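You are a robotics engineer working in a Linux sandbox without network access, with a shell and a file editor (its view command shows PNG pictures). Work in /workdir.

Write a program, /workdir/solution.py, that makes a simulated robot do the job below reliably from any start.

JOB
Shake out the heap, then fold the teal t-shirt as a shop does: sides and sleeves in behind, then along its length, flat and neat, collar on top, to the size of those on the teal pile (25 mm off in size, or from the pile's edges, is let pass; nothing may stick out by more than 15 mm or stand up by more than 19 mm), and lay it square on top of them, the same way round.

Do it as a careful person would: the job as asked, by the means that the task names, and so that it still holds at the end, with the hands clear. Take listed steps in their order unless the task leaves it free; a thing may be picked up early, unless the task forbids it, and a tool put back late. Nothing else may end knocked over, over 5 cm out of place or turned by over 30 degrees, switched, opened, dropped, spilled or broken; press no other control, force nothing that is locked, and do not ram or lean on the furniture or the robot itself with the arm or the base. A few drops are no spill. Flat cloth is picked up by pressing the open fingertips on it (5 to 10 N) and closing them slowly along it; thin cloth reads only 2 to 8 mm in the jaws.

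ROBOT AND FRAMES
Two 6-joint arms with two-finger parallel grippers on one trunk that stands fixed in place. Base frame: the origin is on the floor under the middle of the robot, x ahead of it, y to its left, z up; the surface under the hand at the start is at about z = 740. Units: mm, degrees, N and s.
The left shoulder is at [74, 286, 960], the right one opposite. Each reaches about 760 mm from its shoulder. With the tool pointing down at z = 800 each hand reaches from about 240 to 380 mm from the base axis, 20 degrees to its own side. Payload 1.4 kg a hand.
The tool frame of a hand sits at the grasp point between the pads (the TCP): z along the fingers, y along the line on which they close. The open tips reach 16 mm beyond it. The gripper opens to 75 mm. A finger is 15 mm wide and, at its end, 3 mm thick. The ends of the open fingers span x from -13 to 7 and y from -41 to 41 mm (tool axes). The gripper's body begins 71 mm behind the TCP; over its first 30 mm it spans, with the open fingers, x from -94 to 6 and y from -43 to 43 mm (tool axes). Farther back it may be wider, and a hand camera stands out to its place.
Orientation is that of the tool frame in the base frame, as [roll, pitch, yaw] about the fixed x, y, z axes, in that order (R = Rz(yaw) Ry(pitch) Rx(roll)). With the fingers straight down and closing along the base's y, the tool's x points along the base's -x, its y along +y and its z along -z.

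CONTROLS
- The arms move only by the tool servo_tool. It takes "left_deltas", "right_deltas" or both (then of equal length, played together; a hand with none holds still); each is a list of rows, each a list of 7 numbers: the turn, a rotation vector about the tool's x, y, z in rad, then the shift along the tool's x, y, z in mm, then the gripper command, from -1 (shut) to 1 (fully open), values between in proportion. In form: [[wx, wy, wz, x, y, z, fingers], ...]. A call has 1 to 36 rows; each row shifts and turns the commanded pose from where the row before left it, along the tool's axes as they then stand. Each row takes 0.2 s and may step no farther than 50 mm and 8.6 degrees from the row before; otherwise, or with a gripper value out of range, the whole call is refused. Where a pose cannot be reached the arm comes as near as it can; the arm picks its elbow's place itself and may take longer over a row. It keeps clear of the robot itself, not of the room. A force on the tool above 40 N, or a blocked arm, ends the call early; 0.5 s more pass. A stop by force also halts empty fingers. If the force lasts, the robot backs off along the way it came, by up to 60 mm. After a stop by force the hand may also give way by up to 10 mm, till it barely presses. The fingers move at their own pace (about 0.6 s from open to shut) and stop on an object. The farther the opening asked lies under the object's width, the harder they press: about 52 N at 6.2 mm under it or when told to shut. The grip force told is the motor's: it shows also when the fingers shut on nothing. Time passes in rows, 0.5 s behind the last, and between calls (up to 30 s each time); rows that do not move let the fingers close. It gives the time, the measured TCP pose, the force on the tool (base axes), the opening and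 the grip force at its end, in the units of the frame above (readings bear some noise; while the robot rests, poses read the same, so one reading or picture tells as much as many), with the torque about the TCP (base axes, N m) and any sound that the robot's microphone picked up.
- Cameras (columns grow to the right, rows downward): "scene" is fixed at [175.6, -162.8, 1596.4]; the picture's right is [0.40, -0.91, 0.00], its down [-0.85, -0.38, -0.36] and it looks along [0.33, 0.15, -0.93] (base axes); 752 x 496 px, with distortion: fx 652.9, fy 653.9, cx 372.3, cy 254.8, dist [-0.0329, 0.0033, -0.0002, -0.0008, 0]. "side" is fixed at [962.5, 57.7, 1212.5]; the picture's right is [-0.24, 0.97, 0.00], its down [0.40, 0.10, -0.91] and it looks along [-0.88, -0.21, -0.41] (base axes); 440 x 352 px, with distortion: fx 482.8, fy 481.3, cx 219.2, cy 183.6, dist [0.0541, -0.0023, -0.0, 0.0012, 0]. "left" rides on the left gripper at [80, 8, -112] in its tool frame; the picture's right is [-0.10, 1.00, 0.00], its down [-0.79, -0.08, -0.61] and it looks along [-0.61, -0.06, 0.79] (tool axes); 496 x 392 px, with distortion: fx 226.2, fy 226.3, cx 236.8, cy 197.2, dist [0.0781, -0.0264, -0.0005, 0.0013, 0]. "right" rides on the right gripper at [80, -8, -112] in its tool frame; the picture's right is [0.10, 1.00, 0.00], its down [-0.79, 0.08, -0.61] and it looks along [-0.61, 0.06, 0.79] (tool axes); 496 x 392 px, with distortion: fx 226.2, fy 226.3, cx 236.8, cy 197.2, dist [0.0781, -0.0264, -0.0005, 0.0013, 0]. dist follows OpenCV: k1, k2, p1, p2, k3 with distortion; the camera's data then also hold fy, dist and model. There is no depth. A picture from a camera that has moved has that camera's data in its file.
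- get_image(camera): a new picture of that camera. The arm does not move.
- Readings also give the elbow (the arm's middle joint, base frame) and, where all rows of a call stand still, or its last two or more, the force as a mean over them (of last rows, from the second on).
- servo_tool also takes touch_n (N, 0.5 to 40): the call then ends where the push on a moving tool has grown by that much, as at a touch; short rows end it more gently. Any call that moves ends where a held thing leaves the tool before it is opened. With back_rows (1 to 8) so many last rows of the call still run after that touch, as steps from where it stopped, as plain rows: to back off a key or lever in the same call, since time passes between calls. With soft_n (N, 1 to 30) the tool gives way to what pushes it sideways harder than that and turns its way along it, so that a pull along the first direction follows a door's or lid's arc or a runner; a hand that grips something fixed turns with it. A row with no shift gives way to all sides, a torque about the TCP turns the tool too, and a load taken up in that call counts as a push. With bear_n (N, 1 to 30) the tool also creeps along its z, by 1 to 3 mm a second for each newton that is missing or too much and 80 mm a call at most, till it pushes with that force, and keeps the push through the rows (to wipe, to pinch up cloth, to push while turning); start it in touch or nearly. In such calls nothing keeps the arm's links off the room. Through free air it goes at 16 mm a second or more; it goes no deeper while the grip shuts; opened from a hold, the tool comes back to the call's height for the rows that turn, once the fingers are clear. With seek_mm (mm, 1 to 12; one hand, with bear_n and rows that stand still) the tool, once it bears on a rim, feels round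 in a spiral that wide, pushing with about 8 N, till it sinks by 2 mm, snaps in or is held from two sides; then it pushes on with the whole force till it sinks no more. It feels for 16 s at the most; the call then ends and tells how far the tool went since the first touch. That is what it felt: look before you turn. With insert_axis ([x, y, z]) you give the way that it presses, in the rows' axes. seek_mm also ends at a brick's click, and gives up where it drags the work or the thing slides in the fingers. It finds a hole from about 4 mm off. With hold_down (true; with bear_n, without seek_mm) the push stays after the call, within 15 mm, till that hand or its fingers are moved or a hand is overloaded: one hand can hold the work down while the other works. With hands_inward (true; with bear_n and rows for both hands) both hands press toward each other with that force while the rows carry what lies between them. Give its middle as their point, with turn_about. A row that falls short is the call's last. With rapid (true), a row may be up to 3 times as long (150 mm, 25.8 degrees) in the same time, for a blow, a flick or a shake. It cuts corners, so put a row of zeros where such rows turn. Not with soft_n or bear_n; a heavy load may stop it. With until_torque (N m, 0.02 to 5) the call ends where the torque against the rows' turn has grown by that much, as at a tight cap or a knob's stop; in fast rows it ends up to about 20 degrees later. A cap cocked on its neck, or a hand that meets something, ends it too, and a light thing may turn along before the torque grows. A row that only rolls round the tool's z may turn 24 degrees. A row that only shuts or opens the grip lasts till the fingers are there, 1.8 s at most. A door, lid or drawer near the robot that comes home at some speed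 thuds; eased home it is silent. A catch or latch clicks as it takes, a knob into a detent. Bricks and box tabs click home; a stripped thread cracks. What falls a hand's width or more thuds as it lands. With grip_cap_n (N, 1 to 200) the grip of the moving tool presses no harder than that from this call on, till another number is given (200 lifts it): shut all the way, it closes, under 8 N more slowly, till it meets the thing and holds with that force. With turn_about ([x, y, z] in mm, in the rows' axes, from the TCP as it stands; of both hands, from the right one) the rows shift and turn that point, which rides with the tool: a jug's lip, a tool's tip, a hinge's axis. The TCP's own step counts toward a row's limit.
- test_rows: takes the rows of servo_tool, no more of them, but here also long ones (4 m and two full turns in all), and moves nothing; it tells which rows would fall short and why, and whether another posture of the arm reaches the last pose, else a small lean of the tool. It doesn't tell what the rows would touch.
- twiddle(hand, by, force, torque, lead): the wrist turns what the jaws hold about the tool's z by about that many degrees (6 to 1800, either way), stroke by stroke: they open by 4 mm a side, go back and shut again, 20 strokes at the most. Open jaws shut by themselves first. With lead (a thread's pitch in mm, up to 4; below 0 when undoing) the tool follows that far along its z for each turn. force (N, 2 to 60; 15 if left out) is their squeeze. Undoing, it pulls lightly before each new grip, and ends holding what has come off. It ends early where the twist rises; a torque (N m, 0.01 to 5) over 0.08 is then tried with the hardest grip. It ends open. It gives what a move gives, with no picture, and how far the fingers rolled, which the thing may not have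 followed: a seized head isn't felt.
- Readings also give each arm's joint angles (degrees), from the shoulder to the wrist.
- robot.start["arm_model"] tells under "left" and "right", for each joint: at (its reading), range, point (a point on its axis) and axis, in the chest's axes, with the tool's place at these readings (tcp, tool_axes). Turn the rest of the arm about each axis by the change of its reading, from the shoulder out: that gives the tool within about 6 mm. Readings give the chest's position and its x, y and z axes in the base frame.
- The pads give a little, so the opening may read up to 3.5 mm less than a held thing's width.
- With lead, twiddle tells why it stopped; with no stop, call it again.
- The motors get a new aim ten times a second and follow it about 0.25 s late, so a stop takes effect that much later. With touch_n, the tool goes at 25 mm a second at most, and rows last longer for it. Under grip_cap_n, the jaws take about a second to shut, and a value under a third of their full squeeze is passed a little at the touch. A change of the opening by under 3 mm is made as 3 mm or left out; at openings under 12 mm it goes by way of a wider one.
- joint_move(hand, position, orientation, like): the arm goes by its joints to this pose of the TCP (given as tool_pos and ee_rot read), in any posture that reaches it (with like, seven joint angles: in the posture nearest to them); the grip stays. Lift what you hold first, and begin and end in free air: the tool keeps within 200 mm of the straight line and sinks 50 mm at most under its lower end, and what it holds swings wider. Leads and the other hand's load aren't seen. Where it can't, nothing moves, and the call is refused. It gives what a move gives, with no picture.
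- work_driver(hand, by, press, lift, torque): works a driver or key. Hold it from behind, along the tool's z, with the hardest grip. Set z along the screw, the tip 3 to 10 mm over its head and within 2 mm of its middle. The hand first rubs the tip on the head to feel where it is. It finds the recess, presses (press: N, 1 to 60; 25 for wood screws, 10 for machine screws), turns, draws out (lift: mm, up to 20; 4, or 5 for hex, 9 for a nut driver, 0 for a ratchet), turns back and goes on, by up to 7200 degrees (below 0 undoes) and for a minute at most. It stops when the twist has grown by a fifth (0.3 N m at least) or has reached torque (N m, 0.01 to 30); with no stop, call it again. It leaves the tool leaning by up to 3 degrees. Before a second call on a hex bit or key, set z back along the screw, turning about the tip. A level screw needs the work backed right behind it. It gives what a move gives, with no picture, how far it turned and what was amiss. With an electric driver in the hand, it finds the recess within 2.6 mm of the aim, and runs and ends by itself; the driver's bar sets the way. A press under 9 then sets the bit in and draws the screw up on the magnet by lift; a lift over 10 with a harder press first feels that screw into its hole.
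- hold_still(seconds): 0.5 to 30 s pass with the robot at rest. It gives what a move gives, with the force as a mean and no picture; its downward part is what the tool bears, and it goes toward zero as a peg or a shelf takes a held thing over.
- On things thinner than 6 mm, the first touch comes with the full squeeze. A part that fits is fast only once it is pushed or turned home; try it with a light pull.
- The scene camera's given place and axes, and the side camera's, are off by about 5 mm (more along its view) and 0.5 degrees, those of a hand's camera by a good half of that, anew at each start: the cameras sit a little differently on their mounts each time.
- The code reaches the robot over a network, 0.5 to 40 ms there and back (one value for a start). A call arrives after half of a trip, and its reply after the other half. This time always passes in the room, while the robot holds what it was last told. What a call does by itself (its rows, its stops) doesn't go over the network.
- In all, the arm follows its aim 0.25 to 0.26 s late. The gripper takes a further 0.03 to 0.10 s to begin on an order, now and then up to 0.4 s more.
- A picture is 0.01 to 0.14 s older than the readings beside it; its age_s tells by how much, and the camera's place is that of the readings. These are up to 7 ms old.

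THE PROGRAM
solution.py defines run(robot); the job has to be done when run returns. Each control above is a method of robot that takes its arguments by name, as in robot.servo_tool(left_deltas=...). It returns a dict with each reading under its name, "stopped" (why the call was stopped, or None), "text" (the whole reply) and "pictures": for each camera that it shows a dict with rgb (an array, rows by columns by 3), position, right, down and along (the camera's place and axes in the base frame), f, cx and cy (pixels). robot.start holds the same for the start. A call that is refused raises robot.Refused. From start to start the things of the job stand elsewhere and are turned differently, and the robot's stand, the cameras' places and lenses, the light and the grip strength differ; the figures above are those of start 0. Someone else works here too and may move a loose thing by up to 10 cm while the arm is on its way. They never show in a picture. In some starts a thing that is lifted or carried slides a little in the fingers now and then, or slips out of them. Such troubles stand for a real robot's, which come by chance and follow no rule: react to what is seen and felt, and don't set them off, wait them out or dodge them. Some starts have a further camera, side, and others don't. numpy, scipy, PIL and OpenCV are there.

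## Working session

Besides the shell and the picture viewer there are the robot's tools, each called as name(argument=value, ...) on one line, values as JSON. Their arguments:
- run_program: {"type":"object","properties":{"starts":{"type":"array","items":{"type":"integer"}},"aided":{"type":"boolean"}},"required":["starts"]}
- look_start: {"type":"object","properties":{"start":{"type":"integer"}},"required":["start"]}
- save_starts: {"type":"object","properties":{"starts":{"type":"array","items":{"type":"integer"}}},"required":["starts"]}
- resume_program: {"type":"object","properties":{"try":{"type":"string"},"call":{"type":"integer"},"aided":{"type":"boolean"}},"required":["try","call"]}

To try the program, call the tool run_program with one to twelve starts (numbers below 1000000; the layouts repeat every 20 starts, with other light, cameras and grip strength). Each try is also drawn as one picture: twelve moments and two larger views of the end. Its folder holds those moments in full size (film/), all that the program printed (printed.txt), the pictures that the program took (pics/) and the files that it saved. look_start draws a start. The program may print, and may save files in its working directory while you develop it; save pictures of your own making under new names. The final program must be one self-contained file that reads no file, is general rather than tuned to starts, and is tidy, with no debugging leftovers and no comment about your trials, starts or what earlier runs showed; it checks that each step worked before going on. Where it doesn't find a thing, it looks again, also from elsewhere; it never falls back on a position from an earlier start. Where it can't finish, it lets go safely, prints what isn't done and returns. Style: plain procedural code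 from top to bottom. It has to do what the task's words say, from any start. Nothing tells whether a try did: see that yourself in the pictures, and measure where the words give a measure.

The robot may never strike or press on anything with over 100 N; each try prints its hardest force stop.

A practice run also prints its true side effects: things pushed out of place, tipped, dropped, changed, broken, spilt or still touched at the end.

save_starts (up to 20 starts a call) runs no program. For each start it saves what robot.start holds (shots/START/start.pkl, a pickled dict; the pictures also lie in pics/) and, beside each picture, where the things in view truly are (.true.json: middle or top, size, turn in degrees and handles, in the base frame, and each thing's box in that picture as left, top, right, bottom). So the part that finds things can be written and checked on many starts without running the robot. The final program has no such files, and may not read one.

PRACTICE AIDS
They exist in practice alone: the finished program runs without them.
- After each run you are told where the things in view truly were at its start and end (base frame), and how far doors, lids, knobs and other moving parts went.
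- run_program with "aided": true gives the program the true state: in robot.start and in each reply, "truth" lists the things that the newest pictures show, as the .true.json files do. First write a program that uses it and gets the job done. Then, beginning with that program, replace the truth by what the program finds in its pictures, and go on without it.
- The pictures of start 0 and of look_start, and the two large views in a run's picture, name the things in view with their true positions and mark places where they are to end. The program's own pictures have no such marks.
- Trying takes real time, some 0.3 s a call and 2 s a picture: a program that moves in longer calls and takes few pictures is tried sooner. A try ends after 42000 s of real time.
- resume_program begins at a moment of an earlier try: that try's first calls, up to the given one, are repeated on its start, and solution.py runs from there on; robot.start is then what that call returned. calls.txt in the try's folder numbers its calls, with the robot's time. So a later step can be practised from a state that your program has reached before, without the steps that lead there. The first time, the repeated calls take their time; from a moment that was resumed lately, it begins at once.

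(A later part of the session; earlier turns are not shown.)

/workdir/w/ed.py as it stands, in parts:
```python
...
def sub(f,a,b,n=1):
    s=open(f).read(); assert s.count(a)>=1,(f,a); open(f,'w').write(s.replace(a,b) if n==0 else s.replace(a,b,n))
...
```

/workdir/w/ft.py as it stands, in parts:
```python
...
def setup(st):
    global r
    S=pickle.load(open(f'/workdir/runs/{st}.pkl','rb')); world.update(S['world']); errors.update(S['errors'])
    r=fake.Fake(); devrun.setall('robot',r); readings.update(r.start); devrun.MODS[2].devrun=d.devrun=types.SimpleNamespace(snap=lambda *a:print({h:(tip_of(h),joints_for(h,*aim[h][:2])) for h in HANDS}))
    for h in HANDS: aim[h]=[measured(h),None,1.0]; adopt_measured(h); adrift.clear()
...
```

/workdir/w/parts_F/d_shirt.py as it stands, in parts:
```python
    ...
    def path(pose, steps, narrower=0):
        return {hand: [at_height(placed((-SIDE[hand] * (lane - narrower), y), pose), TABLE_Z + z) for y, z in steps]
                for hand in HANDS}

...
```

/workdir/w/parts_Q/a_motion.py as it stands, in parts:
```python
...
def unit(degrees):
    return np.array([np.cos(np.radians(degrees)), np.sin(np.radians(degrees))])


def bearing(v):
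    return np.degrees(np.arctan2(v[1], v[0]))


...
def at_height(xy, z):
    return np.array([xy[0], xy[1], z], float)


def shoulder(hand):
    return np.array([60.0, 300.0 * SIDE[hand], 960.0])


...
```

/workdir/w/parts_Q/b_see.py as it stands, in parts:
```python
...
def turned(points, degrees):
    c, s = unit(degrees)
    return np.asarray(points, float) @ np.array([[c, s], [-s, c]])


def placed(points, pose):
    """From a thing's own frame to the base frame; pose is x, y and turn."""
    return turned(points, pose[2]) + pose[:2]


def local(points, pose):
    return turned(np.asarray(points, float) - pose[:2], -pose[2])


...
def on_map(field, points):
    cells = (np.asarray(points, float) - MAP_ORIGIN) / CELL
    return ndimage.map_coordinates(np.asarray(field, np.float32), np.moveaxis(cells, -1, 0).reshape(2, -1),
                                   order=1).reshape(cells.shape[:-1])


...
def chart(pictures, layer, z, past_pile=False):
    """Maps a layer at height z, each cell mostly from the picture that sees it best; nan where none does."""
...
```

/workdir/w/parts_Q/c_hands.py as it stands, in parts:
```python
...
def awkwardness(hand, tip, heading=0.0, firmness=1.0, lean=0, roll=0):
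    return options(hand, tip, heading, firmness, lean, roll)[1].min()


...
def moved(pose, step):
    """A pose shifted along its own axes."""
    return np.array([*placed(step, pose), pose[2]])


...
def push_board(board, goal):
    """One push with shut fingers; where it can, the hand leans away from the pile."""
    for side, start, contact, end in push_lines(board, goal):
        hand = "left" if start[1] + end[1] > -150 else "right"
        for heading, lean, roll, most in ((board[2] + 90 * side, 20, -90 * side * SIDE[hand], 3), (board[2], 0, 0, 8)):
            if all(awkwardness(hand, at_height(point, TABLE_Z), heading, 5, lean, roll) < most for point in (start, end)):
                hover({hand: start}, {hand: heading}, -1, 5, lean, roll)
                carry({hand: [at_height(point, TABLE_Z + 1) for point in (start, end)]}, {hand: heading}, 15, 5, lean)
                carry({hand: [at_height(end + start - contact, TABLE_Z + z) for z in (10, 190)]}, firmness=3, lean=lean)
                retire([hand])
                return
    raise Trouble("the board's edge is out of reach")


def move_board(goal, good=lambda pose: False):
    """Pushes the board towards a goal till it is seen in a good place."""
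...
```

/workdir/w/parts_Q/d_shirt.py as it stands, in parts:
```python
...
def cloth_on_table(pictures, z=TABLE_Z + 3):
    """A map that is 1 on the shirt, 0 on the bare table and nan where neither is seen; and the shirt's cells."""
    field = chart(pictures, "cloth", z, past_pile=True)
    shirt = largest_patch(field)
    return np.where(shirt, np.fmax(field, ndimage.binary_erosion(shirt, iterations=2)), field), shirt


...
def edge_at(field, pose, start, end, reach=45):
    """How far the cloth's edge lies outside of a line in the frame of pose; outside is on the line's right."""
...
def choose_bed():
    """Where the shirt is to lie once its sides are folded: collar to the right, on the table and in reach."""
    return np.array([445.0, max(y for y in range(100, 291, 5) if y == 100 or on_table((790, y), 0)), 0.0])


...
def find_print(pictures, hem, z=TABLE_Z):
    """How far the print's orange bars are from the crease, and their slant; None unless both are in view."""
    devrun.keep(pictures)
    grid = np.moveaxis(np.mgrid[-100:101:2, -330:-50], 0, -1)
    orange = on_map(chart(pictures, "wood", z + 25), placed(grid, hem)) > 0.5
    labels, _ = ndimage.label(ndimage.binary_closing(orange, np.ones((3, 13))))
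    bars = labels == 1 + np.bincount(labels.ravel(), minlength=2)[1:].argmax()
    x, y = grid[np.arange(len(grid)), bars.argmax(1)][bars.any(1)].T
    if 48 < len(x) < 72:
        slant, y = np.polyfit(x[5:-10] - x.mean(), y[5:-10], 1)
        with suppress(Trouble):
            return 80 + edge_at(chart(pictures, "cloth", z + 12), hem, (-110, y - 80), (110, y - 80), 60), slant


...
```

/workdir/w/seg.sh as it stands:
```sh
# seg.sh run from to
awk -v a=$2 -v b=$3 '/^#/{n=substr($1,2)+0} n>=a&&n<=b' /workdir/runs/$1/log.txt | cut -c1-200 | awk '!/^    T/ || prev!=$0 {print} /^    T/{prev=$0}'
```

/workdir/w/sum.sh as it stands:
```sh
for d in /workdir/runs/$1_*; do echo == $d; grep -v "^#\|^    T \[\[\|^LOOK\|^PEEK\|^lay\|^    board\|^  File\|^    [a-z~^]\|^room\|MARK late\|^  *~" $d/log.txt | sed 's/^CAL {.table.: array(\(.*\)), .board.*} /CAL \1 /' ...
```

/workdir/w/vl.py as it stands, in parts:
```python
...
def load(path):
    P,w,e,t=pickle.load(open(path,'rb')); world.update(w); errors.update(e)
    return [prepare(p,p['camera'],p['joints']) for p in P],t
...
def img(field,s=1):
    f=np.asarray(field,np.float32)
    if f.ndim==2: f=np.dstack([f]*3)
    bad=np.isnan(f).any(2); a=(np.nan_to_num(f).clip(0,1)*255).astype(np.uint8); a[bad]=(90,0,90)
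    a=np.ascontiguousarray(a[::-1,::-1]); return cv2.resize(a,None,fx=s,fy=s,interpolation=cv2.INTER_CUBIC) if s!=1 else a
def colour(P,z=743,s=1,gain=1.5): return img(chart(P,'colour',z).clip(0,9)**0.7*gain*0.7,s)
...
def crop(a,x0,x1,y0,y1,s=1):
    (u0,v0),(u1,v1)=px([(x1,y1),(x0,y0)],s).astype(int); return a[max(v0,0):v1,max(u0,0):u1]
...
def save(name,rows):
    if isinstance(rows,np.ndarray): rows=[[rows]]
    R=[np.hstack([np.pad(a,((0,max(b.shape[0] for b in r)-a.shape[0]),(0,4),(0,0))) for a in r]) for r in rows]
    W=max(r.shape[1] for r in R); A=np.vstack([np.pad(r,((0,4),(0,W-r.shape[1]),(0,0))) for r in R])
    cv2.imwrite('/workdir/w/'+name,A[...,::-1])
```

```bash
cd /workdir; sh w/sum.sh 084 220 | tail -70
```

```text
MARK take_one_side 119 17:23:48
inspect [691.1 251.7  -1.2] 1.0 [704.2 234.5  -2.7] 0.8888888888888888
print 0.0
fold [(146.0, -100), (140.0, -500)] slack [-10.3   0.2] [691.1 251.7  -1.5]
strip [677.7 254.4  -2.4] [677.7 254.4  -2.4]
MARK fold_second_side 135 17:26:19
widths [273.0, 277.5, 286.5]
swing [803.6 210.  -46.4] 0
MARK swing_round 150 17:27:48
end [773.8 232.  -40.5] 0.7176470588235294
lane 120.25 {'left': -641.0, 'right': -646.0} [754.6 247.8 -38.3] [759.4 243.6 -37.9] 277.0
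follow [693.8   7.1 -90. ] [700.4  -3.1 -91.7] 0.9594594594594594
stroke {'left': -109.14081469102928, 'right': 128.9106589784807} -320.0 [631.1  79.  -37.9] [700.4  -3.1 -91.9]
overlap -40 63.0 0.0
overlap 14.0 90.0 0.0
overlap 32.0 {'left': 0.0, 'right': 0.0}
overlap (119.0, -0.03551797040169181)
MARK fold_length 194 17:36:17
packet [440.    4.4  -0.8] 117.0 -0.02959830866807705 [[-144, -144, -144, -144, -145, -145, -146, -147, -147, -147, -144, -144, -143, -134], [144, 144, 144, 144, 148, 143, 147, 145, 144, 148, 143, 141, 139, 137]]
grips {'left': array([ 34.4, 115.2, 741.3]), 'right': array([  35.1, -114.5,  743. ])}
MARK push_away 236 17:42:21
stack: an edge of the shirt is not where it should be
011 036 043 057 078 104 126 142 157 176 180 184 191 201 243 
== /workdir/runs/084_start199
CALSHARE 0.9787685774946921
CAL [ 662.9, -172.7,   12.2] [ 0.  -1.2  0.2]
[445. 290.   0.]
MARK cal 24 17:02:32
board [ 540.  -371.2   19.2] goal [ 510.7 -603.7    0. ]
board [ 552.6 -577.7    7.3] goal [ 510.7 -603.7    0. ]
MARK make_room 48 17:03:36
MARK take_heap 60 17:05:14
diagonal 772.5152403534045
sleeve [882.8 284.9 -43.9] 0.7623762376237624
neck [885.5 282.4 -44. ] 0.9782608695652174 [ 2.5 -2.4]
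MARK take_shoulders 98 17:14:48
shoulders 406.6151455158615
corner [ 383.8 -109.6] [376.2 -48.8] -143.30757275793076
side 627.7316048861528
   !! left hand out of reach, approached as far as the arm can: row 1 (row 1: the arm is stretched; short by 0.0 mm and 4.0 degrees)
MARK take_one_side 132 17:23:29
inspect [655.1 291.   -1.7] 1.0 [662.2 276.5  -0.6] 0.8
print 0.0
fold [(175.0, -100), (169.0, -500)] slack [-13.1   1.1] [655.1 291.    0. ]
strip [670.6 293.4  -0.8] [670.6 293.4  -1.2]
MARK fold_second_side 149 17:26:17
widths [278.0, 282.0, 283.0]
swing [793.8 249.8 -44.1] 0
MARK swing_round 164 17:27:52
end [769.4 268.3 -40.4] 0.7469879518072289
lane 119.0 {'left': -648.5, 'right': -641.5} [757.2 278.1 -38.1] [752.1 281.9 -36.6] 273.0
follow [654.1  -3.7 -90. ] [658.3  22.5 -80.3] 0.5068493150684932
stroke {'left': -109.6807991955897, 'right': 128.79023364449765} -320.0 [596.1  72.  -36.6] [658.3  22.5 -85.4]
overlap -40 73.0 0.4828426439803037
overlap -1.0 96.0 -0.28784849929592443
overlap 5.0 {'left': 0.16199659671018454, 'right': -0.16199659671018454}
overlap (99.0, -0.01397779758528467)
MARK fold_length 208 17:35:17
packet [378.9  -5.9   3.9] 100.0 0.019699812382739258 [[-138, -137, -138, -139, -140, -140, -141, -142, -142, -143, -143, -143, -141, -126], [138, 138, 138, 138, 138, 136, 136, 137, 138, 139, 139, 140, 141, 133]]
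grips {'left': array([ 34.3, 109. , 742. ]), 'right': array([  37.3, -108.7,  741.5])}
MARK push_away 250 17:41:08
packet [620.7   3.5   3.8] 99.5 0.019274136715995368 [[-143, -144, -146, -147, -146, -144, -142, -140, -139, -140, -140, -138, -138, -126], [142, 144, 144, 144, 143, 143, 143, 144, 144, 144, 143, 142, 142, 132]]
board [ 549.9 -592.3    4.2] goal [404.7   0.5   0. ]
stack: the right hand cannot reach [ 516. -775.  741.]
MARK make_room 265 17:41:40
MARK take_heap 278 17:44:33
Traceback (most recent call last):
AssertionError: dev limit
011 036 048 055 068 090 114 139 156 171 190 194 198 205 215 257 272 290 
```

```bash
cd /workdir/w; cat vl.py; cat t_pk.py; ls ../runs/084_start180 | head -80
```

```text
import sys,pickle; sys.path.insert(0,'/workdir/w'); sys.path.insert(0,'/workdir/w/parts')
import numpy as np, cv2, glob, importlib, os
for f in sorted(glob.glob('/workdir/w/parts/?_*.py')): exec('from %s import *'%os.path.basename(f)[:-3])
np.set_printoptions(precision=1,suppress=True,linewidth=200,legacy='1.25')
def load(path):
    P,w,e,t=pickle.load(open(path,'rb')); world.update(w); errors.update(e)
    return [prepare(p,p['camera'],p['joints']) for p in P],t
def px(p,s=1): # map image: x up, y left
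    c=(np.asarray(p,float)[...,:2]-MAP_ORIGIN)/CELL
    return np.stack([(MAP_XY.shape[1]-1-c[...,1])*s,(MAP_XY.shape[0]-1-c[...,0])*s],-1)
def img(field,s=1):
    f=np.asarray(field,np.float32)
    if f.ndim==2: f=np.dstack([f]*3)
    bad=np.isnan(f).any(2); a=(np.nan_to_num(f).clip(0,1)*255).astype(np.uint8); a[bad]=(90,0,90)
    a=np.ascontiguousarray(a[::-1,::-1]); return cv2.resize(a,None,fx=s,fy=s,interpolation=cv2.INTER_CUBIC) if s!=1 else a
def colour(P,z=743,s=1,gain=1.5): return img(chart(P,'colour',z).clip(0,9)**0.7*gain*0.7,s)
def line(a,pts,c=(255,0,0),s=1,closed=False): cv2.polylines(a,[(px(pts,s)*8+(s-1)*4).round().astype(np.int32)],closed,c,1,cv2.LINE_AA,3)
def dot(a,p,c=(255,0,0),s=1,r=3): cv2.circle(a,tuple((px(p,s)+(s-1)/2).round().astype(int)),r,c,1)
def crop(a,x0,x1,y0,y1,s=1):
    (u0,v0),(u1,v1)=px([(x1,y1),(x0,y0)],s).astype(int); return a[max(v0,0):v1,max(u0,0):u1]
def truthdots(a,t,s=1):
    sh=t.get('teal t-shirt')
    if sh and 'own_corners' in sh:
        for p in sh['own_corners']: dot(a,p,(255,255,0),s)
def save(name,rows):
    if isinstance(rows,np.ndarray): rows=[[rows]]
    R=[np.hstack([np.pad(a,((0,max(b.shape[0] for b in r)-a.shape[0]),(0,4),(0,0))) for a in r]) for r in rows]
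    W=max(r.shape[1] for r in R); A=np.vstack([np.pad(r,((0,4),(0,W-r.shape[1]),(0,0))) for r in R])
    cv2.imwrite('/workdir/w/'+name,A[...,::-1])
from vl import *
import d_shirt as d, types
d.devrun=types.SimpleNamespace(keep=lambda *a:0)
for f in ['083_start165/look_155','083_start177/look_157','080_start156/look_154','077_start130/look_154']:
    P,t=load(f'/workdir/runs/{f}.pkl'); print(f,find_strip(cloth_on_table(P,749)[0]))
for f in ['083_start165/look_198','083_start165/look_240','080_start156/look_191','080_start156/look_233','077_start130/look_211','077_start130/look_226','077_start130/look_257']:
    P,t=load(f'/workdir/runs/{f}.pkl'); print(f); packet,w,o=find_packet(P)
    field,shirt=cloth_on_table(P,752); x,y=local(MAP_XY[shirt],packet).T
    print('   L',[round(y[abs(x-s)<8].max()) for s in range(20,int(x.max())-8,20)]); print('   R',[round(-y[abs(x-s)<8].min()) for s in range(20,int(x.max())-8,20)])
    print('   ',find_print(P,moved(packet,(250,0))-(0,0,90)))
cal.pkl
calls.txt
film
film.png
log.txt
look_011.pkl
look_036.pkl
look_043.pkl
look_057.pkl
look_078.pkl
look_104.pkl
look_126.pkl
look_142.pkl
look_157.pkl
look_176.pkl
look_180.pkl
look_184.pkl
look_191.pkl
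look_201.pkl
look_243.pkl
pics
printed.txt
snap_092_side.png
snap_100_side.png
snap_113_side.png
snap_116_side.png
snap_164_side.png
snap_165_scene.png
snap_167_side.png
snap_168_scene.png
snap_170_side.png
snap_171_scene.png
snap_173_side.png
snap_174_scene.png
snap_178_side.png
snap_179_scene.png
snap_182_side.png
snap_183_scene.png
snap_186_side.png
snap_187_scene.png
snap_189_side.png
snap_190_scene.png
snap_206_side.png
snap_207_scene.png
snap_209_side.png
snap_210_scene.png
snap_213_side.png
snap_214_scene.png
snap_216_side.png
snap_217_scene.png
snap_220_side.png
snap_221_scene.png
snap_224_side.png
snap_225_scene.png
snap_228_side.png
snap_229_scene.png
snap_231_side.png
snap_232_scene.png
snap_234_side.png
snap_235_scene.png
solution.py
st
```

```bash
cd /workdir/w; cat > /tmp/a1.py <<'E'
from vl import *
import d_shirt as d, types
d.devrun=types.SimpleNamespace(keep=lambda *a:0)
rows=[]
hem=np.array([700.4,-3.1,-91.9])
r=[]
for n in (180,184,191):
    P,t=load(f'/workdir/runs/084_start180/look_{n}.pkl')
    z=TABLE_Z
    grid = np.moveaxis(np.mgrid[-100:101:2, -330:-50], 0, -1)
    orange = on_map(chart(P, "wood", z + 25), placed(grid, hem)) > 0.5
    labels, _ = ndimage.label(ndimage.binary_closing(orange, np.ones((3, 13))))
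    bars = labels == 1 + np.bincount(labels.ravel(), minlength=2)[1:].argmax()
    x, y = grid[np.arange(len(grid)), bars.argmax(1)][bars.any(1)].T
    print(n,len(x),x,y)
    r.append(crop(colour(P,765,2),300,850,-250,250,2))
rows.append(r)
P,t=load('/workdir/runs/084_start180/look_243.pkl')
f,s=cloth_on_table(P,752)
rows.append([crop(colour(P,752,2),500,1100,-300,300,2),crop(img(f,2),500,1100,-300,300,2)])
print(t['teal t-shirt'])
save('o.png',rows)
E
PYTHONPATH=$PYTHONPATH:/workdir/w python3 /tmp/a1.py
```

```text
180 59 [-56 -54 -52 -50 -48 -46 -44 -42 -40 -38 -36 -34 -32 -30 -28 -26 -24 -22 -20 -18 -16 -14 -12 -10  -8  -6  -4  -2   0   2   4   6   8  10  12  14  16  18  20  22  24  26  28  30  32  34  36  38  40
  42  44  46  48  50  52  54  56  58  60] [-216 -224 -225 -226 -226 -226 -227 -227 -227 -227 -227 -228 -228 -228 -228 -228 -228 -228 -228 -228 -228 -229 -229 -229 -229 -229 -229 -229 -229 -229 -229 -228 -228 -228 -228 -228 -228 -228 -228
 -228 -228 -228 -228 -227 -227 -227 -227 -227 -227 -226 -226 -225 -225 -225 -224 -224 -223 -221 -206]
184 59 [-56 -54 -52 -50 -48 -46 -44 -42 -40 -38 -36 -34 -32 -30 -28 -26 -24 -22 -20 -18 -16 -14 -12 -10  -8  -6  -4  -2   0   2   4   6   8  10  12  14  16  18  20  22  24  26  28  30  32  34  36  38  40
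  42  44  46  48  50  52  54  56  58  60] [-156 -162 -163 -164 -165 -165 -165 -165 -165 -165 -165 -165 -165 -166 -166 -166 -166 -166 -166 -166 -166 -166 -167 -167 -167 -167 -167 -167 -167 -167 -167 -167 -167 -167 -167 -167 -167 -167 -167
 -167 -167 -167 -166 -166 -166 -166 -166 -166 -165 -165 -165 -164 -164 -164 -163 -162 -161 -147 -145]
191 59 [-56 -54 -52 -50 -48 -46 -44 -42 -40 -38 -36 -34 -32 -30 -28 -26 -24 -22 -20 -18 -16 -14 -12 -10  -8  -6  -4  -2   0   2   4   6   8  10  12  14  16  18  20  22  24  26  28  30  32  34  36  38  40
  42  44  46  48  50  52  54  56  58  60] [-132 -137 -138 -139 -140 -140 -140 -140 -140 -140 -140 -141 -141 -141 -141 -142 -142 -142 -142 -142 -142 -142 -142 -142 -142 -142 -142 -143 -143 -143 -143 -143 -143 -143 -143 -143 -143 -143 -143
 -143 -143 -143 -143 -143 -143 -143 -143 -143 -142 -142 -142 -142 -141 -141 -141 -140 -139 -137 -122]
{'name': 'teal t-shirt', 'centre': [795.0, 3.0, 752.0], 'corners': [[959.0, 125.0, 756.0], [642.0, 145.0, 757.0], [644.0, -136.0, 767.0], [964.0, -145.0, 761.0]], 'top_z': 782.0, 'own_corners': [[883.0, 56.0, 748.0], [862.0, -55.0, 745.0], [900.0, 47.0, 752.0], [836.0, -1.0, 753.0]], 'lies_open': 0.29, 'neck': [927.0, -16.0, 755.0]}
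```

View /workdir/w/o.png

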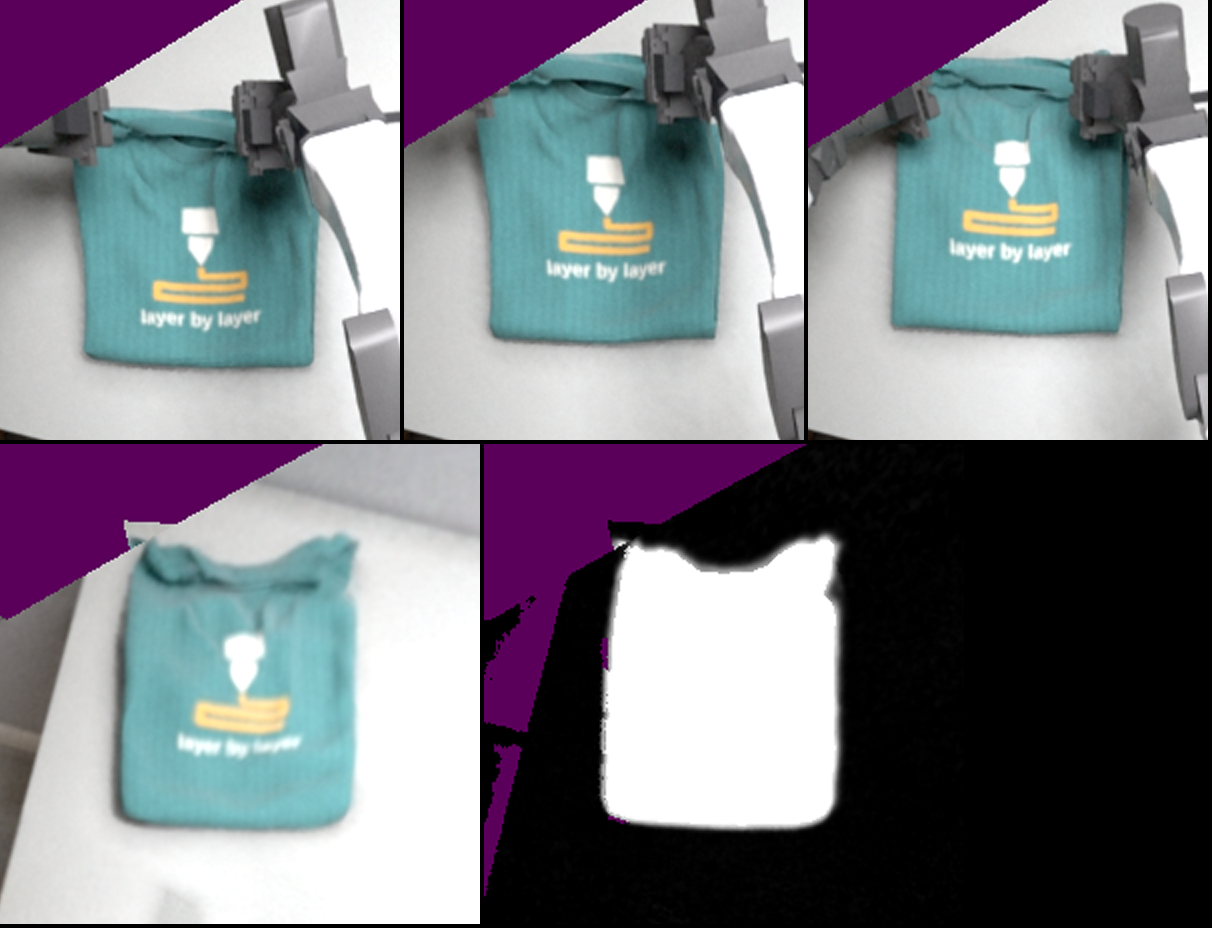

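```bash
cd /workdir/w; cat > /tmp/a1.py <<'E'
from vl import *
import d_shirt as d, types
d.devrun=types.SimpleNamespace(keep=lambda *a:0)
hem=np.array([700.4,-3.1,-91.9])
for n,y in ((180,-228),(184,-166),(191,-142)):
    P,t=load(f'/workdir/runs/084_start180/look_{n}.pkl')
    for layer in ('cloth','teal'):
        f=chart(P,layer,752)
        try: print(n,layer,80+edge_at(f,hem,(-110,y-80),(110,y-80),60))
        except Trouble as e: print(n,layer,e)
E
PYTHONPATH=$PYTHONPATH:/workdir/w python3 /tmp/a1.py; cat ed.py; sh seg.sh 084_start199 24 60 | cut -c1-200 | head -80
```

```text
180 cloth an edge of the shirt is not where it should be
180 teal 76.0
184 cloth an edge of the shirt is not where it should be
184 teal 107.0
191 cloth 119.0
191 teal 119.0
import re
def sub(f,a,b,n=1):
    s=open(f).read(); assert s.count(a)>=1,(f,a); open(f,'w').write(s.replace(a,b) if n==0 else s.replace(a,b,n))
def fn(f,name,text):
    s=open(f).read(); m=re.search(r'^def %s\(.*?(\n\n\n|\Z)'%name,s,flags=re.S|re.M); assert m,(f,name)
    open(f,'w').write(s[:m.start()]+(text.strip('\n')+('\n\n\n' if m.end()<len(s) else '\n') if text else '')+s[m.end():])
A,B,C,D=['/workdir/w/parts/'+n+'.py' for n in('a_motion','b_see','c_hands','d_shirt')]
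#24 2r 19.5s 4R  |l 336,260,1112 e2,-1,1 F-0,1,0 w0.0 |r 337,-298,1111 e0,2,-0 F-2,1,-3 w0.0
CALSHARE 0.9787685774946921
CAL {'table': array([ 662.9, -172.7,   12.2]), 'board': array([ 540. , -371.2,   19.2])} {'left': array([-0.5,  0.2, -0.3,  1.1,  1.8, -0.4, -0.8,  0.9,  1.7, -0.1, -0. , -0. , -0. , -0.6, -5.6]), 'ri
[445. 290.   0.]
MARK cal 24 17:02:32
    T [[506, 153, 744], [555, 57, 742], [394, 115, 752], [578, 143, 741]] neck [527, -51, 745] open 0.12 top 884.0
    board [540.0, -370.0, 744.0] 19.0 [ 540.  -371.2   19.2]
room [ 510.7 -603.7    0. ] 647.3491517685205
board [ 540.  -371.2   19.2] goal [ 510.7 -603.7    0. ]
#25 10r 30.7s 5R  |r 546,-165,829 e-1,-1,5 F-6,-3,0 w0.0
#26 2r 31.6s 2  |r 550,-162,784 e3,2,12 F-5,-3,0 w0.0
#27 9r 36.0s 19  |r 577,-407,764 e1,11,7 F-0,3,0 w0.0
#28 3r 37.6s 5  |r 570,-399,951 e-1,-0,5 F-4,-0,-1 w0.0
#29 2r 39.3s 6R  |r 332,-301,1120 e-5,-1,9 F0,-1,2 w0.0
#30 2r 41.6s 9R  |l 469,167,1037 e-2,-2,3 F0,1,1 w0.0 |r 350,-117,1104 e-1,-2,4 F1,0,1 w0.0
#33 5r 45.2s 15R  |l 373,87,1203 e3,-3,-2 F-0,0,-1 w0.0 |r 443,-521,1093 e-1,-1,5 F-2,-0,-2 w0.0
#36 3r 47.4s 8R  |l 335,260,1114 e1,-2,3 F1,-1,2 w0.0 |r 337,-301,1113 e-0,-1,2 F2,-1,2 w0.0
LOOK 36
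board [ 552.6 -577.7    7.3] goal [ 510.7 -603.7    0. ]
#37 3r 49.4s 6R  |r 692,-378,839 e2,-0,8 F1,-1,1 w0.0
#38 1r 50.4s 2  |r 694,-379,794 e4,-1,15 F4,-0,0 w0.0
#39 3r 52.1s 6  |r 674,-422,765 e5,10,3 F4,0,0 w0.0
#40 2r 53.7s 5  |r 674,-417,945 e1,-2,-6 F-0,-0,-0 w0.0
#41 3r 55.6s 7R  |r 334,-302,1115 e-3,-2,4 F1,-1,2 w0.0
#42 2r 57.9s 9R  |l 469,167,1040 e-2,-2,6 F2,0,0 w0.0 |r 351,-115,1104 e-1,-0,4 F1,0,-1 w0.0
#45 5r 61.6s 15R  |l 373,87,1206 e3,-3,1 F0,-1,-1 w0.0 |r 442,-519,1095 e-2,1,8 F-2,1,-2 w0.0
#48 4r 63.9s 8R  |l 335,260,1116 e1,-1,4 F1,-1,2 w0.0 |r 336,-302,1117 e-1,-2,6 F0,0,0 w0.0
LOOK 48
MARK make_room 48 17:03:36
    board [551.0, -590.0, 744.0] 4.0 [ 550.1 -592.1    4.2]
#49 4r 66.5s 9R  |l 470,167,1039 e-1,-2,5 F-1,0,-1 w0.0 |r 349,-116,1106 e-2,-1,7 F-0,0,1 w0.0
#52 4r 70.1s 15R  |l 372,89,1205 e2,-1,-0 F0,1,-1 w0.0 |r 443,-522,1093 e-1,-1,6 F-2,-0,-1 w0.0
#55 2r 72.4s 8R  |l 336,261,1114 e1,-0,3 F1,-1,2 w0.0 |r 338,-303,1114 e1,-3,3 F2,-0,2 w0.0
LOOK 55
#57 2r 74.5s 7R  |r 386,103,840 e-1,-1,12 F-3,-3,1 w52.9
#58 5r 75.5s 2  |r 388,105,790 e1,0,14 F1,3,0 w52.9
#59 13r 76.6s 3  |r 389,106,764 e8,7,24 F2,2,6 w52.8
#60 64r 82.2s 1  |r 396,107,765 e14,8,25 F2,2,6 w3.8
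MARK take_heap 60 17:05:14
    T [[506, 153, 744], [554, 56, 742], [408, 111, 756], [578, 143, 741]] neck [526, -51, 745] open 0.11 top 884.0
    board [551.0, -590.0, 744.0] 4.0 [ 550.1 -592.1    4.2]
```

```bash
cd /workdir/w; sh seg.sh 084_start199 250 266 | cut -c1-200; cat t_lay.py; cat ft.py; cat fake.py
```

```text
#250 2r 308.7s 4R  |l 337,260,1114 e3,-1,3 F1,-0,0 w30.1 |r 341,-298,1116 e4,2,5 F-0,0,0 w0.0
MARK push_away 250 17:41:08
    T [[905, 52, 750], [892, -50, 750], [858, 58, 769], [802, 17, 757]] neck [933, 43, 742] open 0.28 top 786.0
    board [551.0, -590.0, 744.0] 4.0 [ 550.1 -592.1    4.2]
#251 3r 311.0s 9R  |l 469,168,1040 e-2,-1,7 F-3,-1,0 w0.0 |r 351,-116,1108 e-1,-1,8 F1,-0,-1 w0.0
#254 4r 314.6s 15R  |l 372,88,1204 e2,-2,-1 F0,1,-2 w0.0 |r 442,-519,1097 e-2,1,10 F-1,1,-2 w0.0
#257 2r 316.9s 8R  |l 335,260,1116 e1,-1,5 F1,0,3 w0.0 |r 337,-301,1118 e-0,-1,7 F2,0,2 w0.0
LOOK 257
PEEK 257
packet [620.7   3.5   3.8] 99.5 0.019274136715995368 [[-143, -144, -146, -147, -146, -144, -142, -140, -139, -140, -140, -138, -138, -126], [142, 144, 144, 144, 143, 143, 143, 144, 144, 144, 143, 142,
board [ 549.9 -592.3    4.2] goal [404.7   0.5   0. ]
#258 3r 319.8s 8R  |r 501,-780,839 e0,1,9 F-4,5,0 w0.0
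#259 1r 320.9s 2  |r 503,-784,791 e1,-3,13 F-4,6,1 w0.0
stack: the right hand cannot reach [ 516. -775.  741.]
#260 1r 321.9s 1  |l 335,260,1116 e1,-1,5 F1,-0,0 w41.1
#261 2r 323.2s 4R  |l 332,253,1138 e1,-2,5 F2,-1,2 w41.1
#262 2r 324.3s 1  |r 502,-784,789 e0,-2,11 F-3,3,1 w41.4
#263 3r 325.9s 5  |r 500,-778,951 e2,1,-7 F-3,4,-1 w41.4
#264 3r 327.4s 5R  |l 335,260,1116 e1,-1,5 F2,-1,3 w41.1
#265 4r 329.8s 9R  |r 343,-301,1118 e6,-1,7 F1,-0,2 w41.4
room [ 510.7 -603.7    0. ] 647.3491517685205
MARK make_room 265 17:41:40
    board [551.0, -590.0, 744.0] 4.0 [ 549.9 -592.3    4.2]
#266 3r 332.1s 9R  |l 470,166,1039 e-1,-3,5 F-4,-1,-1 w0.0 |r 350,-115,1109 e-1,0,9 F0,-0,0 w0.0
from vl import *
L={}
for f in sorted(glob.glob('/workdir/runs/*/st/*.pkl')):
    s=int(f.split('/')[-3].split('start')[1]); 
    if s%20 in L and L[s%20][0]==f.split('/')[-3]: continue
    try: W=pickle.load(open(f,'rb'))['world']
    except Exception: continue
    if 'table' in W and 'board' in W: L[s%20]=(f.split('/')[-3],W['table'],W.get('home',W['board']))
for f in sorted(glob.glob('cal_*.pkl')):
    k=int(f[4:6])%20
    if k not in L:
        X=pickle.load(open(f,'rb')); W=[x for x in X if isinstance(x,dict) and 'table' in x]
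        if W: L[k]=(f,W[0]['table'],W[0]['board'])
for k in sorted(L):
    world['table']=L[k][1]; print(k,*L[k],choose_bed(),'near',near_edge(0),near_edge(-200),'left',max(y for y in range(100,900,5) if on_table((600,y),0)))
pickle.dump(L,open('layouts.pkl','wb'))
"""ft.py state 'code': run code on the fake robot"""
import sys,pickle,types; sys.path[:0]=['/workdir/w','/workdir/w/parts']
import fake, devrun
from d_shirt import *
import d_shirt as d
def setup(st):
    global r
    S=pickle.load(open(f'/workdir/runs/{st}.pkl','rb')); world.update(S['world']); errors.update(S['errors'])
    r=fake.Fake(); devrun.setall('robot',r); readings.update(r.start); devrun.MODS[2].devrun=d.devrun=types.SimpleNamespace(snap=lambda *a:print({h:(tip_of(h),joints_for(h,*aim[h][:2])) for h in HANDS}))
    for h in HANDS: aim[h]=[measured(h),None,1.0]; adopt_measured(h); adrift.clear()
def pics(f):
    P,W,E,T=pickle.load(open(f'/workdir/runs/{f}.pkl','rb')); return [prepare(p,p['camera'],p['joints']) for p in P]
if __name__=='__main__': setup(sys.argv[1]); exec(sys.argv[2])
"""a robot that just follows, to catch errors in the code"""
import sys,pickle,os; sys.path.insert(0,'/workdir/w'); sys.path.insert(0,'/workdir/w/parts')
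from a_motion import *
import a_motion as c
class Fake:
    class Refused(Exception): pass
    def __init__(s,length=640):
        s.p={h:list(pose_for(h,REST[h]))+[1.] for h in HANDS}; s.t=0; s.start=s.rd(); s.L=length
    def rd(s):
        r={'stopped':None,'text':'','time_s':round(s.t,1)}
        P={h:s.p[h][0].copy() for h in HANDS}
        if len(holding)==2:
            d=P['left']-P['right']; n=np.linalg.norm(d)
            if n>s.L: P['left']-=d/n*(n-s.L)/2; P['right']+=d/n*(n-s.L)/2
        for h in HANDS:
            r[h+'_tool_pos']=P[h]; r[h+'_ee_rot']=Rotation.from_matrix(s.p[h][1]).as_euler('xyz',degrees=True); r[h+'_grip_width']=max(3.0,37.5*(s.p[h][2]+1)); r[h+'_contact_force']=[0,0,max(0,755-P[h][2])*.3]
        return r
    def servo_tool(s,rapid=False,**k):
        import caps; worst=(999,)
        for i in range(len(k.get('left_deltas') or k.get('right_deltas'))):
          worst=min(worst,caps.clearance(*[joints_for(h,*s.p[h][:2]) for h in HANDS])+(i,s.p['left'][0].round(),s.p['right'][0].round()),key=lambda w:w[0])
          for h in HANDS:
            for row in k.get(h+'_deltas',[])[i:i+1]:
                assert np.linalg.norm(row[3:6])<(150 if rapid else 50) and np.degrees(np.linalg.norm(row[:3]))<(25.8 if rapid else 8.6),row
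                p,A,g=s.p[h]; s.p[h]=[p+A@row[3:6],A@Rotation.from_rotvec(row[:3]).as_matrix(),row[6]]
                q=joints_for(h,*s.p[h][:2]); assert np.linalg.norm(pose_for(h,q)[0]-s.p[h][0])<.5 and (q>JOINT_LOW-4).all() and (q<JOINT_HIGH+4).all(),(h,q)
        if worst[0]<30: print('   CLASH?',round(worst[0]),*worst[1:])
        s.t+=.5+.2*len(k.get('left_deltas') or k.get('right_deltas')); return s.rd()
```

```bash
cd /workdir/w; grep -l "push_lines\|push_board" *.py /tmp/*.py; cat t_sl.py | head -60; python3 t_lay.py; ls ../shots | head -30
```

```text
/tmp/sol.py
from vl import *
from d_shirt import *
ims=[]
for f in ('046_start25/look_120','061_start25/look_126','062_start25/look_120','063_start25/look_117','064_start25/look_119','064_start25/look_098','065_start32/look_137','065_start32/look_157'):
    P,t=load(f'/workdir/runs/{f}.pkl'); field,_=cloth_on_table(P); top,s=search(field,SHOULDER_PIECE,range(-21,22,3)); sl,s2=fit(field,SLEEVE_PIECE,top,8)
    g=np.moveaxis(np.mgrid[-20:-400:-1,-320:-700:-1],0,-1); C=chart(P,'colour',743)
    im=np.dstack([on_map(np.nan_to_num(C[...,k]),placed(g,top)) for k in range(3)]); im=(np.clip(im*1.3,0,1)*255).astype(np.uint8).copy()
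    px=lambda p:np.c_[-320-p[:,1],-20-p[:,0]].round().astype(np.int32)
    cv2.polylines(im,[px(OUTLINE)],0,(255,0,0)); 
    for p in px(local(placed(SLEEVE_PIECE[0],sl),top)): cv2.circle(im,tuple(map(int,p)),1,(0,0,255),-1)
    cv2.putText(im,f'{f[:3]} {s:.2f} {s2:.2f}',(4,14),0,.5,(255,255,0)); ims.append(im)
save('o.png',[ims[:4],ims[4:]])
0 084_start180 [ 552.1 -422.3  -14.7] [ 360.5 -518.4  -13.7] [445. 235.   0.] near 250 197 left 285
1 073_start81 [ 540.1 -380.7   -7.4] [ 363.4 -506.4   -8.6] [445. 290.   0.] near 187 161 left 315
2 076_start102 [ 562.8 -366.1   -3.8] [ 391.4 -537.7    4.2] [445. 290.   0.] near 187 174 left 330
4 079_start144 [ 535.3 -421.7  -11.7] [ 343.8 -599.    -5.1] [445. 240.   0.] near 215 173 left 275
5 083_start165 [ 523.9 -398.8   -8.8] [ 344.6 -548.9  -11.6] [445. 265.   0.] near 181 150 left 295
6 075_start86 [ 602.  -309.     2.1] [ 434.1 -491.6    3.7] [445. 290.   0.] near 191 198 left 390
7 024_start27 [ 521.1 -408.8  -11.6] [ 331.1 -579.4    1.1] [445. 250.   0.] near 197 156 left 285
8 080_start148 [ 550.5 -332.    -1.2] [ 397.7 -527.4   -7.8] [445. 290.   0.] near 158 154 left 365
9 cal_29.pkl [ 536.8 -385.    -7.5] [ 362.6 -573.9  -10.6] [445. 285.   0.] near 184 158 left 310
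10 077_start130 [ 646.1 -223.7    7.5] [ 502.  -397.4   14.7] [445. 290.   0.] near 213 240 left 475
12 073_start32 [ 645.8 -154.6   14.2] [ 545.7 -381.9   13.3] [445. 290.   0.] near 194 245 left 555
13 079_start133 [ 644.1 -194.8    9.7] [ 575.5 -345.1   16.6] [445. 290.   0.] near 205 240 left 505
14 cal_34.pkl [ 650.3 -170.8   12.3] [ 518.2 -383.6    9.4] [445. 290.   0.] near 204 248 left 530
15 076_start115 [ 583.2 -309.6    0.5] [ 411.2 -526.5    4.9] [445. 290.   0.] near 181 183 left 390
16 080_start156 [ 617.6 -292.9    2.3] [ 475.3 -472.5   -7.6] [445. 290.   0.] near 206 214 left 405
17 083_start177 [ 579.1 -367.7   -4. ] [ 415.8 -531.1    5.1] [445. 290.   0.] near 204 190 left 330
18 069_start58 [ 631.1 -211.8   10.3] [ 510.9 -418.8   19.1] [445. 290.   0.] near 186 223 left 490
19 084_start199 [ 662.9 -172.7   12.2] [ 540.  -371.2   19.2] [445. 290.   0.] near 217 260 left 525
0
1
10
11
12
13
14
15
16
17
18
19
2
3
4
5
6
7
8
9
```

```bash
cd /workdir/w; python3 - <<'E'
from ed import *
sub(D,'''    field = chart(pictures, "cloth", z, past_pile=True)
    shirt''','''    field = chart(pictures, "cloth", z, past_pile=True)
    field = np.where(ndimage.binary_opening(np.isnan(field), iterations=3), np.nan, np.nan_to_num(field))   # thin shadows
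    shirt''')
sub(D,'''edge_at(chart(pictures, "cloth", z + 12), hem,''','''edge_at(chart(pictures, "teal", z + 12), hem,''')
E
cat > t_push.py <<'E'
import sys,pickle,types; sys.path[:0]=['/workdir/w','/workdir/w/parts']
from ft import *
import ft, c_hands as ch, builtins
L=pickle.load(open('layouts.pkl','rb'))
rng=np.random.default_rng(int(sys.argv[1]))
B=None; last={}
def push(a,b):
    global B
    n=int(np.linalg.norm(b-a)/2)+1
    for k in range(n):
        p=local(a+(b-a)*(k+1)/n,B); v=turned((b-a)/n,-B[2])
        if abs(p[0])<196 and abs(p[1])<161-8:
            nn=np.array([0,-np.sign(p[1])]); r=np.array([p[0],161*np.sign(p[1])]); c2=135**2
            if v@nn<=0: continue
            rp=np.array([-r[1],r[0]]); M=np.eye(2)+np.outer(rp,rp)/c2; f=np.linalg.solve(M,v); mu=.7
            if abs(f[0])>mu*(f@nn): f=np.array([np.sign(f[0])*mu,nn[1]]); f*= (v@nn)/((M@f)@nn)
            B=np.array([*placed(f,B),B[2]+np.degrees(rp@f/c2)])
c0=ch.carry; N=[0]
def carry(paths,*a,**k):
    c0(paths,*a,**k)
    for h,p in paths.items():
        if len(p)==2 and p[1][2]<745: push(p[0][:2]+rng.normal(0,3,2),p[1][:2]+rng.normal(0,5,2)); N[0]+=1
ch.carry=carry; ch.look=lambda:0
def fb(_): world['board']=B+rng.normal(0,.5,3)
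ch.find_board=fb; ch.print=d.print=lambda *a:0
for k in sorted(L):
    if len(sys.argv)>2 and str(k) not in sys.argv[2:]: continue
    setup('084_start199/st/48'); world['table']=L[k][1]+rng.normal(0,(3,3,.3)); world['home']=world['board']=B=L[k][2]+rng.normal(0,(4,4,.5)); world['bed']=choose_bed()
    for h in HANDS: errors[h]=rng.normal(0,1,15)*HAND_SPREAD
    out=[k]
    for f in (make_room,lambda:move_board(moved(np.array([rng.uniform(600,635),rng.uniform(-45,45),0]),(-216,-3))),put_board_back):
        N[0]=0
        try: f(); out+=[N[0],B.round()]
        except Trouble as e: out+=[N[0],B.round(),'!!',str(e)]; break
    print(*out,'err',(B-world['home']).round(),flush=True)
E
time python3 t_push.py 1
```

```text
0 1 [ 273. -659.   -2.] 3 [411.   0.   2.] 3 [ 351. -525.  -11.] err [ -4. -10.   3.]
1 1 [ 380. -601.   -1.] 3 [404.  40.   1.] 3 [ 368. -510.   -9.] err [ 2. -4. -0.]
2 1 [ 386. -612.    1.] 3 [421. -36.   1.] 2 [ 379. -544.    4.] err [-8. -9. -1.]
4 1 [ 319. -658.   -1.] 3 [404.  -3.   1.] 3 [ 347. -594.   -4.] err [2. 3. 2.]
5 1 [ 318. -635.   -2.] 3 [407.  26.  -2.] 3 [ 348. -547.  -11.] err [ 3. -1.  1.]
6 1 [ 385. -611.    2.] 3 [381. -16.  -1.] 2 [ 420. -494.    4.] err [-12.  -9.   0.]
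7 1 [ 321. -654.   -0.] 3 [384. -36.  -2.] 3 [ 324. -583.    4.] err [ -4. -10.   3.]
8 1 [ 380. -600.    0.] 3 [412.  36.  -1.] 3 [ 405. -539.   -8.] err [ 5. -5.  0.]
9 1 [ 362. -602.   -8.] 3 [390.  -0.  -2.] 3 [ 373. -575.   -8.] err [5. 2. 3.]
10 1 [ 471. -587.    7.] 3 [405.  10.   0.] 2 [ 492. -401.   10.] err [-7.  2. -4.]
12 1 [ 526. -595.    3.] 3 [421. -42.  -6.] 2 [ 533. -363.    7.] err [-16.  14.  -6.]
13 3 [ 538. -594.    2.] 6 [408. -24.  -2.] 2 [ 567. -344.    6.] err [ -7.   4. -10.]
14 1 [ 530. -605.    4.] 3 [430.  17.  -9.] 2 [ 500. -370.    5.] err [-13.  10.  -4.]
15 1 [ 397. -599.    3.] 3 [420.  44.  -1.] 3 [ 413. -536.    5.] err [-0. -8.  0.]
16 1 [ 387. -616.    1.] 3 [409.  26.   1.] 2 [ 479. -486.   -3.] err [  9. -12.   5.]
17 1 [ 398. -600.    2.] 3 [399. -13.  -2.] 3 [ 417. -524.    6.] err [-6.  4.  1.]
18 1 [ 496. -583.    7.] 3 [412.  -3. -10.] 3 [ 499. -414.   14.] err [-4.  0. -5.]
19 2 [ 533. -599.    1.] 4 [426.   5.  -5.] 2 [ 518. -360.   13.] err [-14.   9.  -6.]
real	0m20.393s
user	0m20.490s
sys	0m0.052s
```

```bash
cd /workdir/w; python3 - <<'E'
from ed import *
sub(C,'''        for heading, lean, roll, most in ((board[2] + 90 * side, 20, -90 * side * SIDE[hand], 3), (board[2], 0, 0, 8)):
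            if all(awkwardness(hand, at_height(point, TABLE_Z), heading, 5, lean, roll) < most for point in (start, end)):''','''        points = (start, start + 6 * unit(bearing(start - shoulder(hand)[:2])), end)
        for heading, lean, roll, most in ((board[2] + 90 * side, 20, -90 * side * SIDE[hand], 3), (board[2], 0, 0, 8)):
            if all(awkwardness(hand, at_height(point, TABLE_Z), heading, 5, lean, roll) < most for point in points):''')
E
for s in 2 3 4 5 6 7; do python3 t_push.py $s 10 12 13 14 18 19; done
```

```text
10 1 [ 464. -601.    8.] 3 [409.  13.  -3.] 2 [ 477. -387.   13.] err [-15.   3.  -2.]
12 1 [ 532. -600.    4.] 3 [429.  10.  -7.] 2 [ 531. -371.    8.] err [-15.  14.  -5.]
13 1 [ 534. -599.    4.] 5 [416.  -2.  -2.] 2 [ 559. -337.   11.] err [-8.  5. -5.]
14 1 [ 511. -597.    4.] 5 [411.  32.  -4.] 2 [ 514. -382.    7.] err [-8.  5. -2.]
18 1 [ 503. -581.    4.] 3 [431. -33.  -9.] 2 [ 502. -408.   10.] err [-10.   7.  -8.]
19 1 [ 538. -591.    7.] 6 [402. -15.  -2.] 2 [ 539. -367.   14.] err [-13.   7.  -5.]
10 1 [ 477. -605.    7.] 3 [410.  12.  -5.] 2 [ 491. -392.   11.] err [-9.  7. -3.]
12 1 [ 540. -601.    3.] 6 [399.  -8.  -1.] 2 [ 533. -372.    8.] err [-17.   8.  -5.]
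13 1 [ 545. -603.    7.] 7 [399.   7.  -1.] 2 [ 571. -339.    6.] err [ -5.   3. -10.]
14 1 [ 525. -602.    3.] 6 [410. -22.   0.] 2 [ 518. -381.    6.] err [-8.  6. -4.]
18 1 [ 500. -589.    7.] 3 [428.  28.  -4.] 2 [ 493. -414.   13.] err [-20.   6.  -6.]
19 1 [ 528. -591.    7.] 3 [410. -48.  -7.] 2 [ 527. -369.    9.] err [-13.   7. -11.]
10 1 [ 474. -591.    7.] 3 [400. -38.  -4.] 2 [ 492. -406.   11.] err [-12.  -2.  -3.]
12 1 [ 541. -609.    4.] 5 [402. -34.  -0.] 2 [ 541. -377.   10.] err [-14.   9.  -4.]
13 1 [ 554. -584.    8.] 6 [399.  42.  -0.] 2 [ 561. -341.   13.] err [-18.   9.  -4.]
14 1 [ 520. -602.    6.] 3 [413.   2.  -7.] 2 [ 501. -372.    5.] err [-21.  15.  -5.]
18 1 [ 504. -593.    9.] 6 [400. -22.  -1.] 2 [ 511. -419.   17.] err [-3.  1. -2.]
19 3 [ 512. -598.    3.] 3 [425.  16.  -9.] 3 [ 538. -372.   12.] err [ 2. -3. -8.]
10 1 [ 477. -594.    5.] 3 [403.  15.  -5.] 2 [ 490. -385.   12.] err [-13.   8.  -3.]
12 1 [ 527. -601.    6.] 3 [411.  -1.  -4.] 2 [ 527. -377.   10.] err [-14.  10.  -4.]
13 3 [ 529. -604.    1.] 6 [394.  17.   0.] 2 [ 557. -338.   11.] err [-15.  12.  -6.]
14 1 [ 511. -604.    6.] 3 [423.  32.  -7.] 2 [ 512. -381.    5.] err [-5.  4. -4.]
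18 2 [ 488. -608.    4.] 3 [403. -44.  -6.] 2 [ 493. -411.   13.] err [-16.   6.  -6.]
19 1 [ 547. -596.    6.] 5 [395.  -1.  -4.] 2 [ 519. -359.   11.] err [-16.  15.  -8.]
10 1 [ 476. -588.    5.] 3 [426. -55.  -7.] 2 [ 495. -393.   10.] err [-6. -0. -6.]
12 1 [ 527. -605.    4.] 6 [411. -42.  -3.] 2 [ 530. -379.    6.] err [-13.   8.  -7.]
13 1 [ 546. -596.    6.] 7 [411.   6.  -1.] 2 [ 564. -330.   13.] err [-11.   8.  -4.]
14 1 [ 520. -597.    6.] 6 [393.  45.  -2.] 2 [ 509. -372.    2.] err [-11.  14.  -8.]
18 2 [ 491. -595.    6.] 3 [415. -23.  -6.] 2 [ 491. -411.   13.] err [-18.  11.  -6.]
19 1 [ 523. -585.    8.] 5 [402. -17.   0.] 2 [ 524. -371.   12.] err [-11.   7.  -7.]
10 1 [ 467. -598.    6.] 3 [417.  17.  -5.] 2 [ 488. -398.   10.] err [-11.   1.  -4.]
12 1 [ 526. -597.    3.] 6 [417. -36.   0.] 2 [ 543. -384.    8.] err [-2. -2. -4.]
13 1 [ 549. -599.   10.] 6 [409.  23.  -2.] 2 [ 553. -332.   15.] err [-22.  13.  -2.]
14 1 [ 518. -595.    5.] 3 [409.   9.  -6.] 2 [ 508. -378.    6.] err [-12.   6.  -4.]
18 3 [ 486. -613.    1.] 4 [411. -18.  -4.] 2 [ 495. -421.   14.] err [-17.   5.  -5.]
19 3 [ 511. -599.    3.] 6 [389. -11.  -1.] 3 [ 527. -369.   17.] err [-9.  5. -2.]
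```

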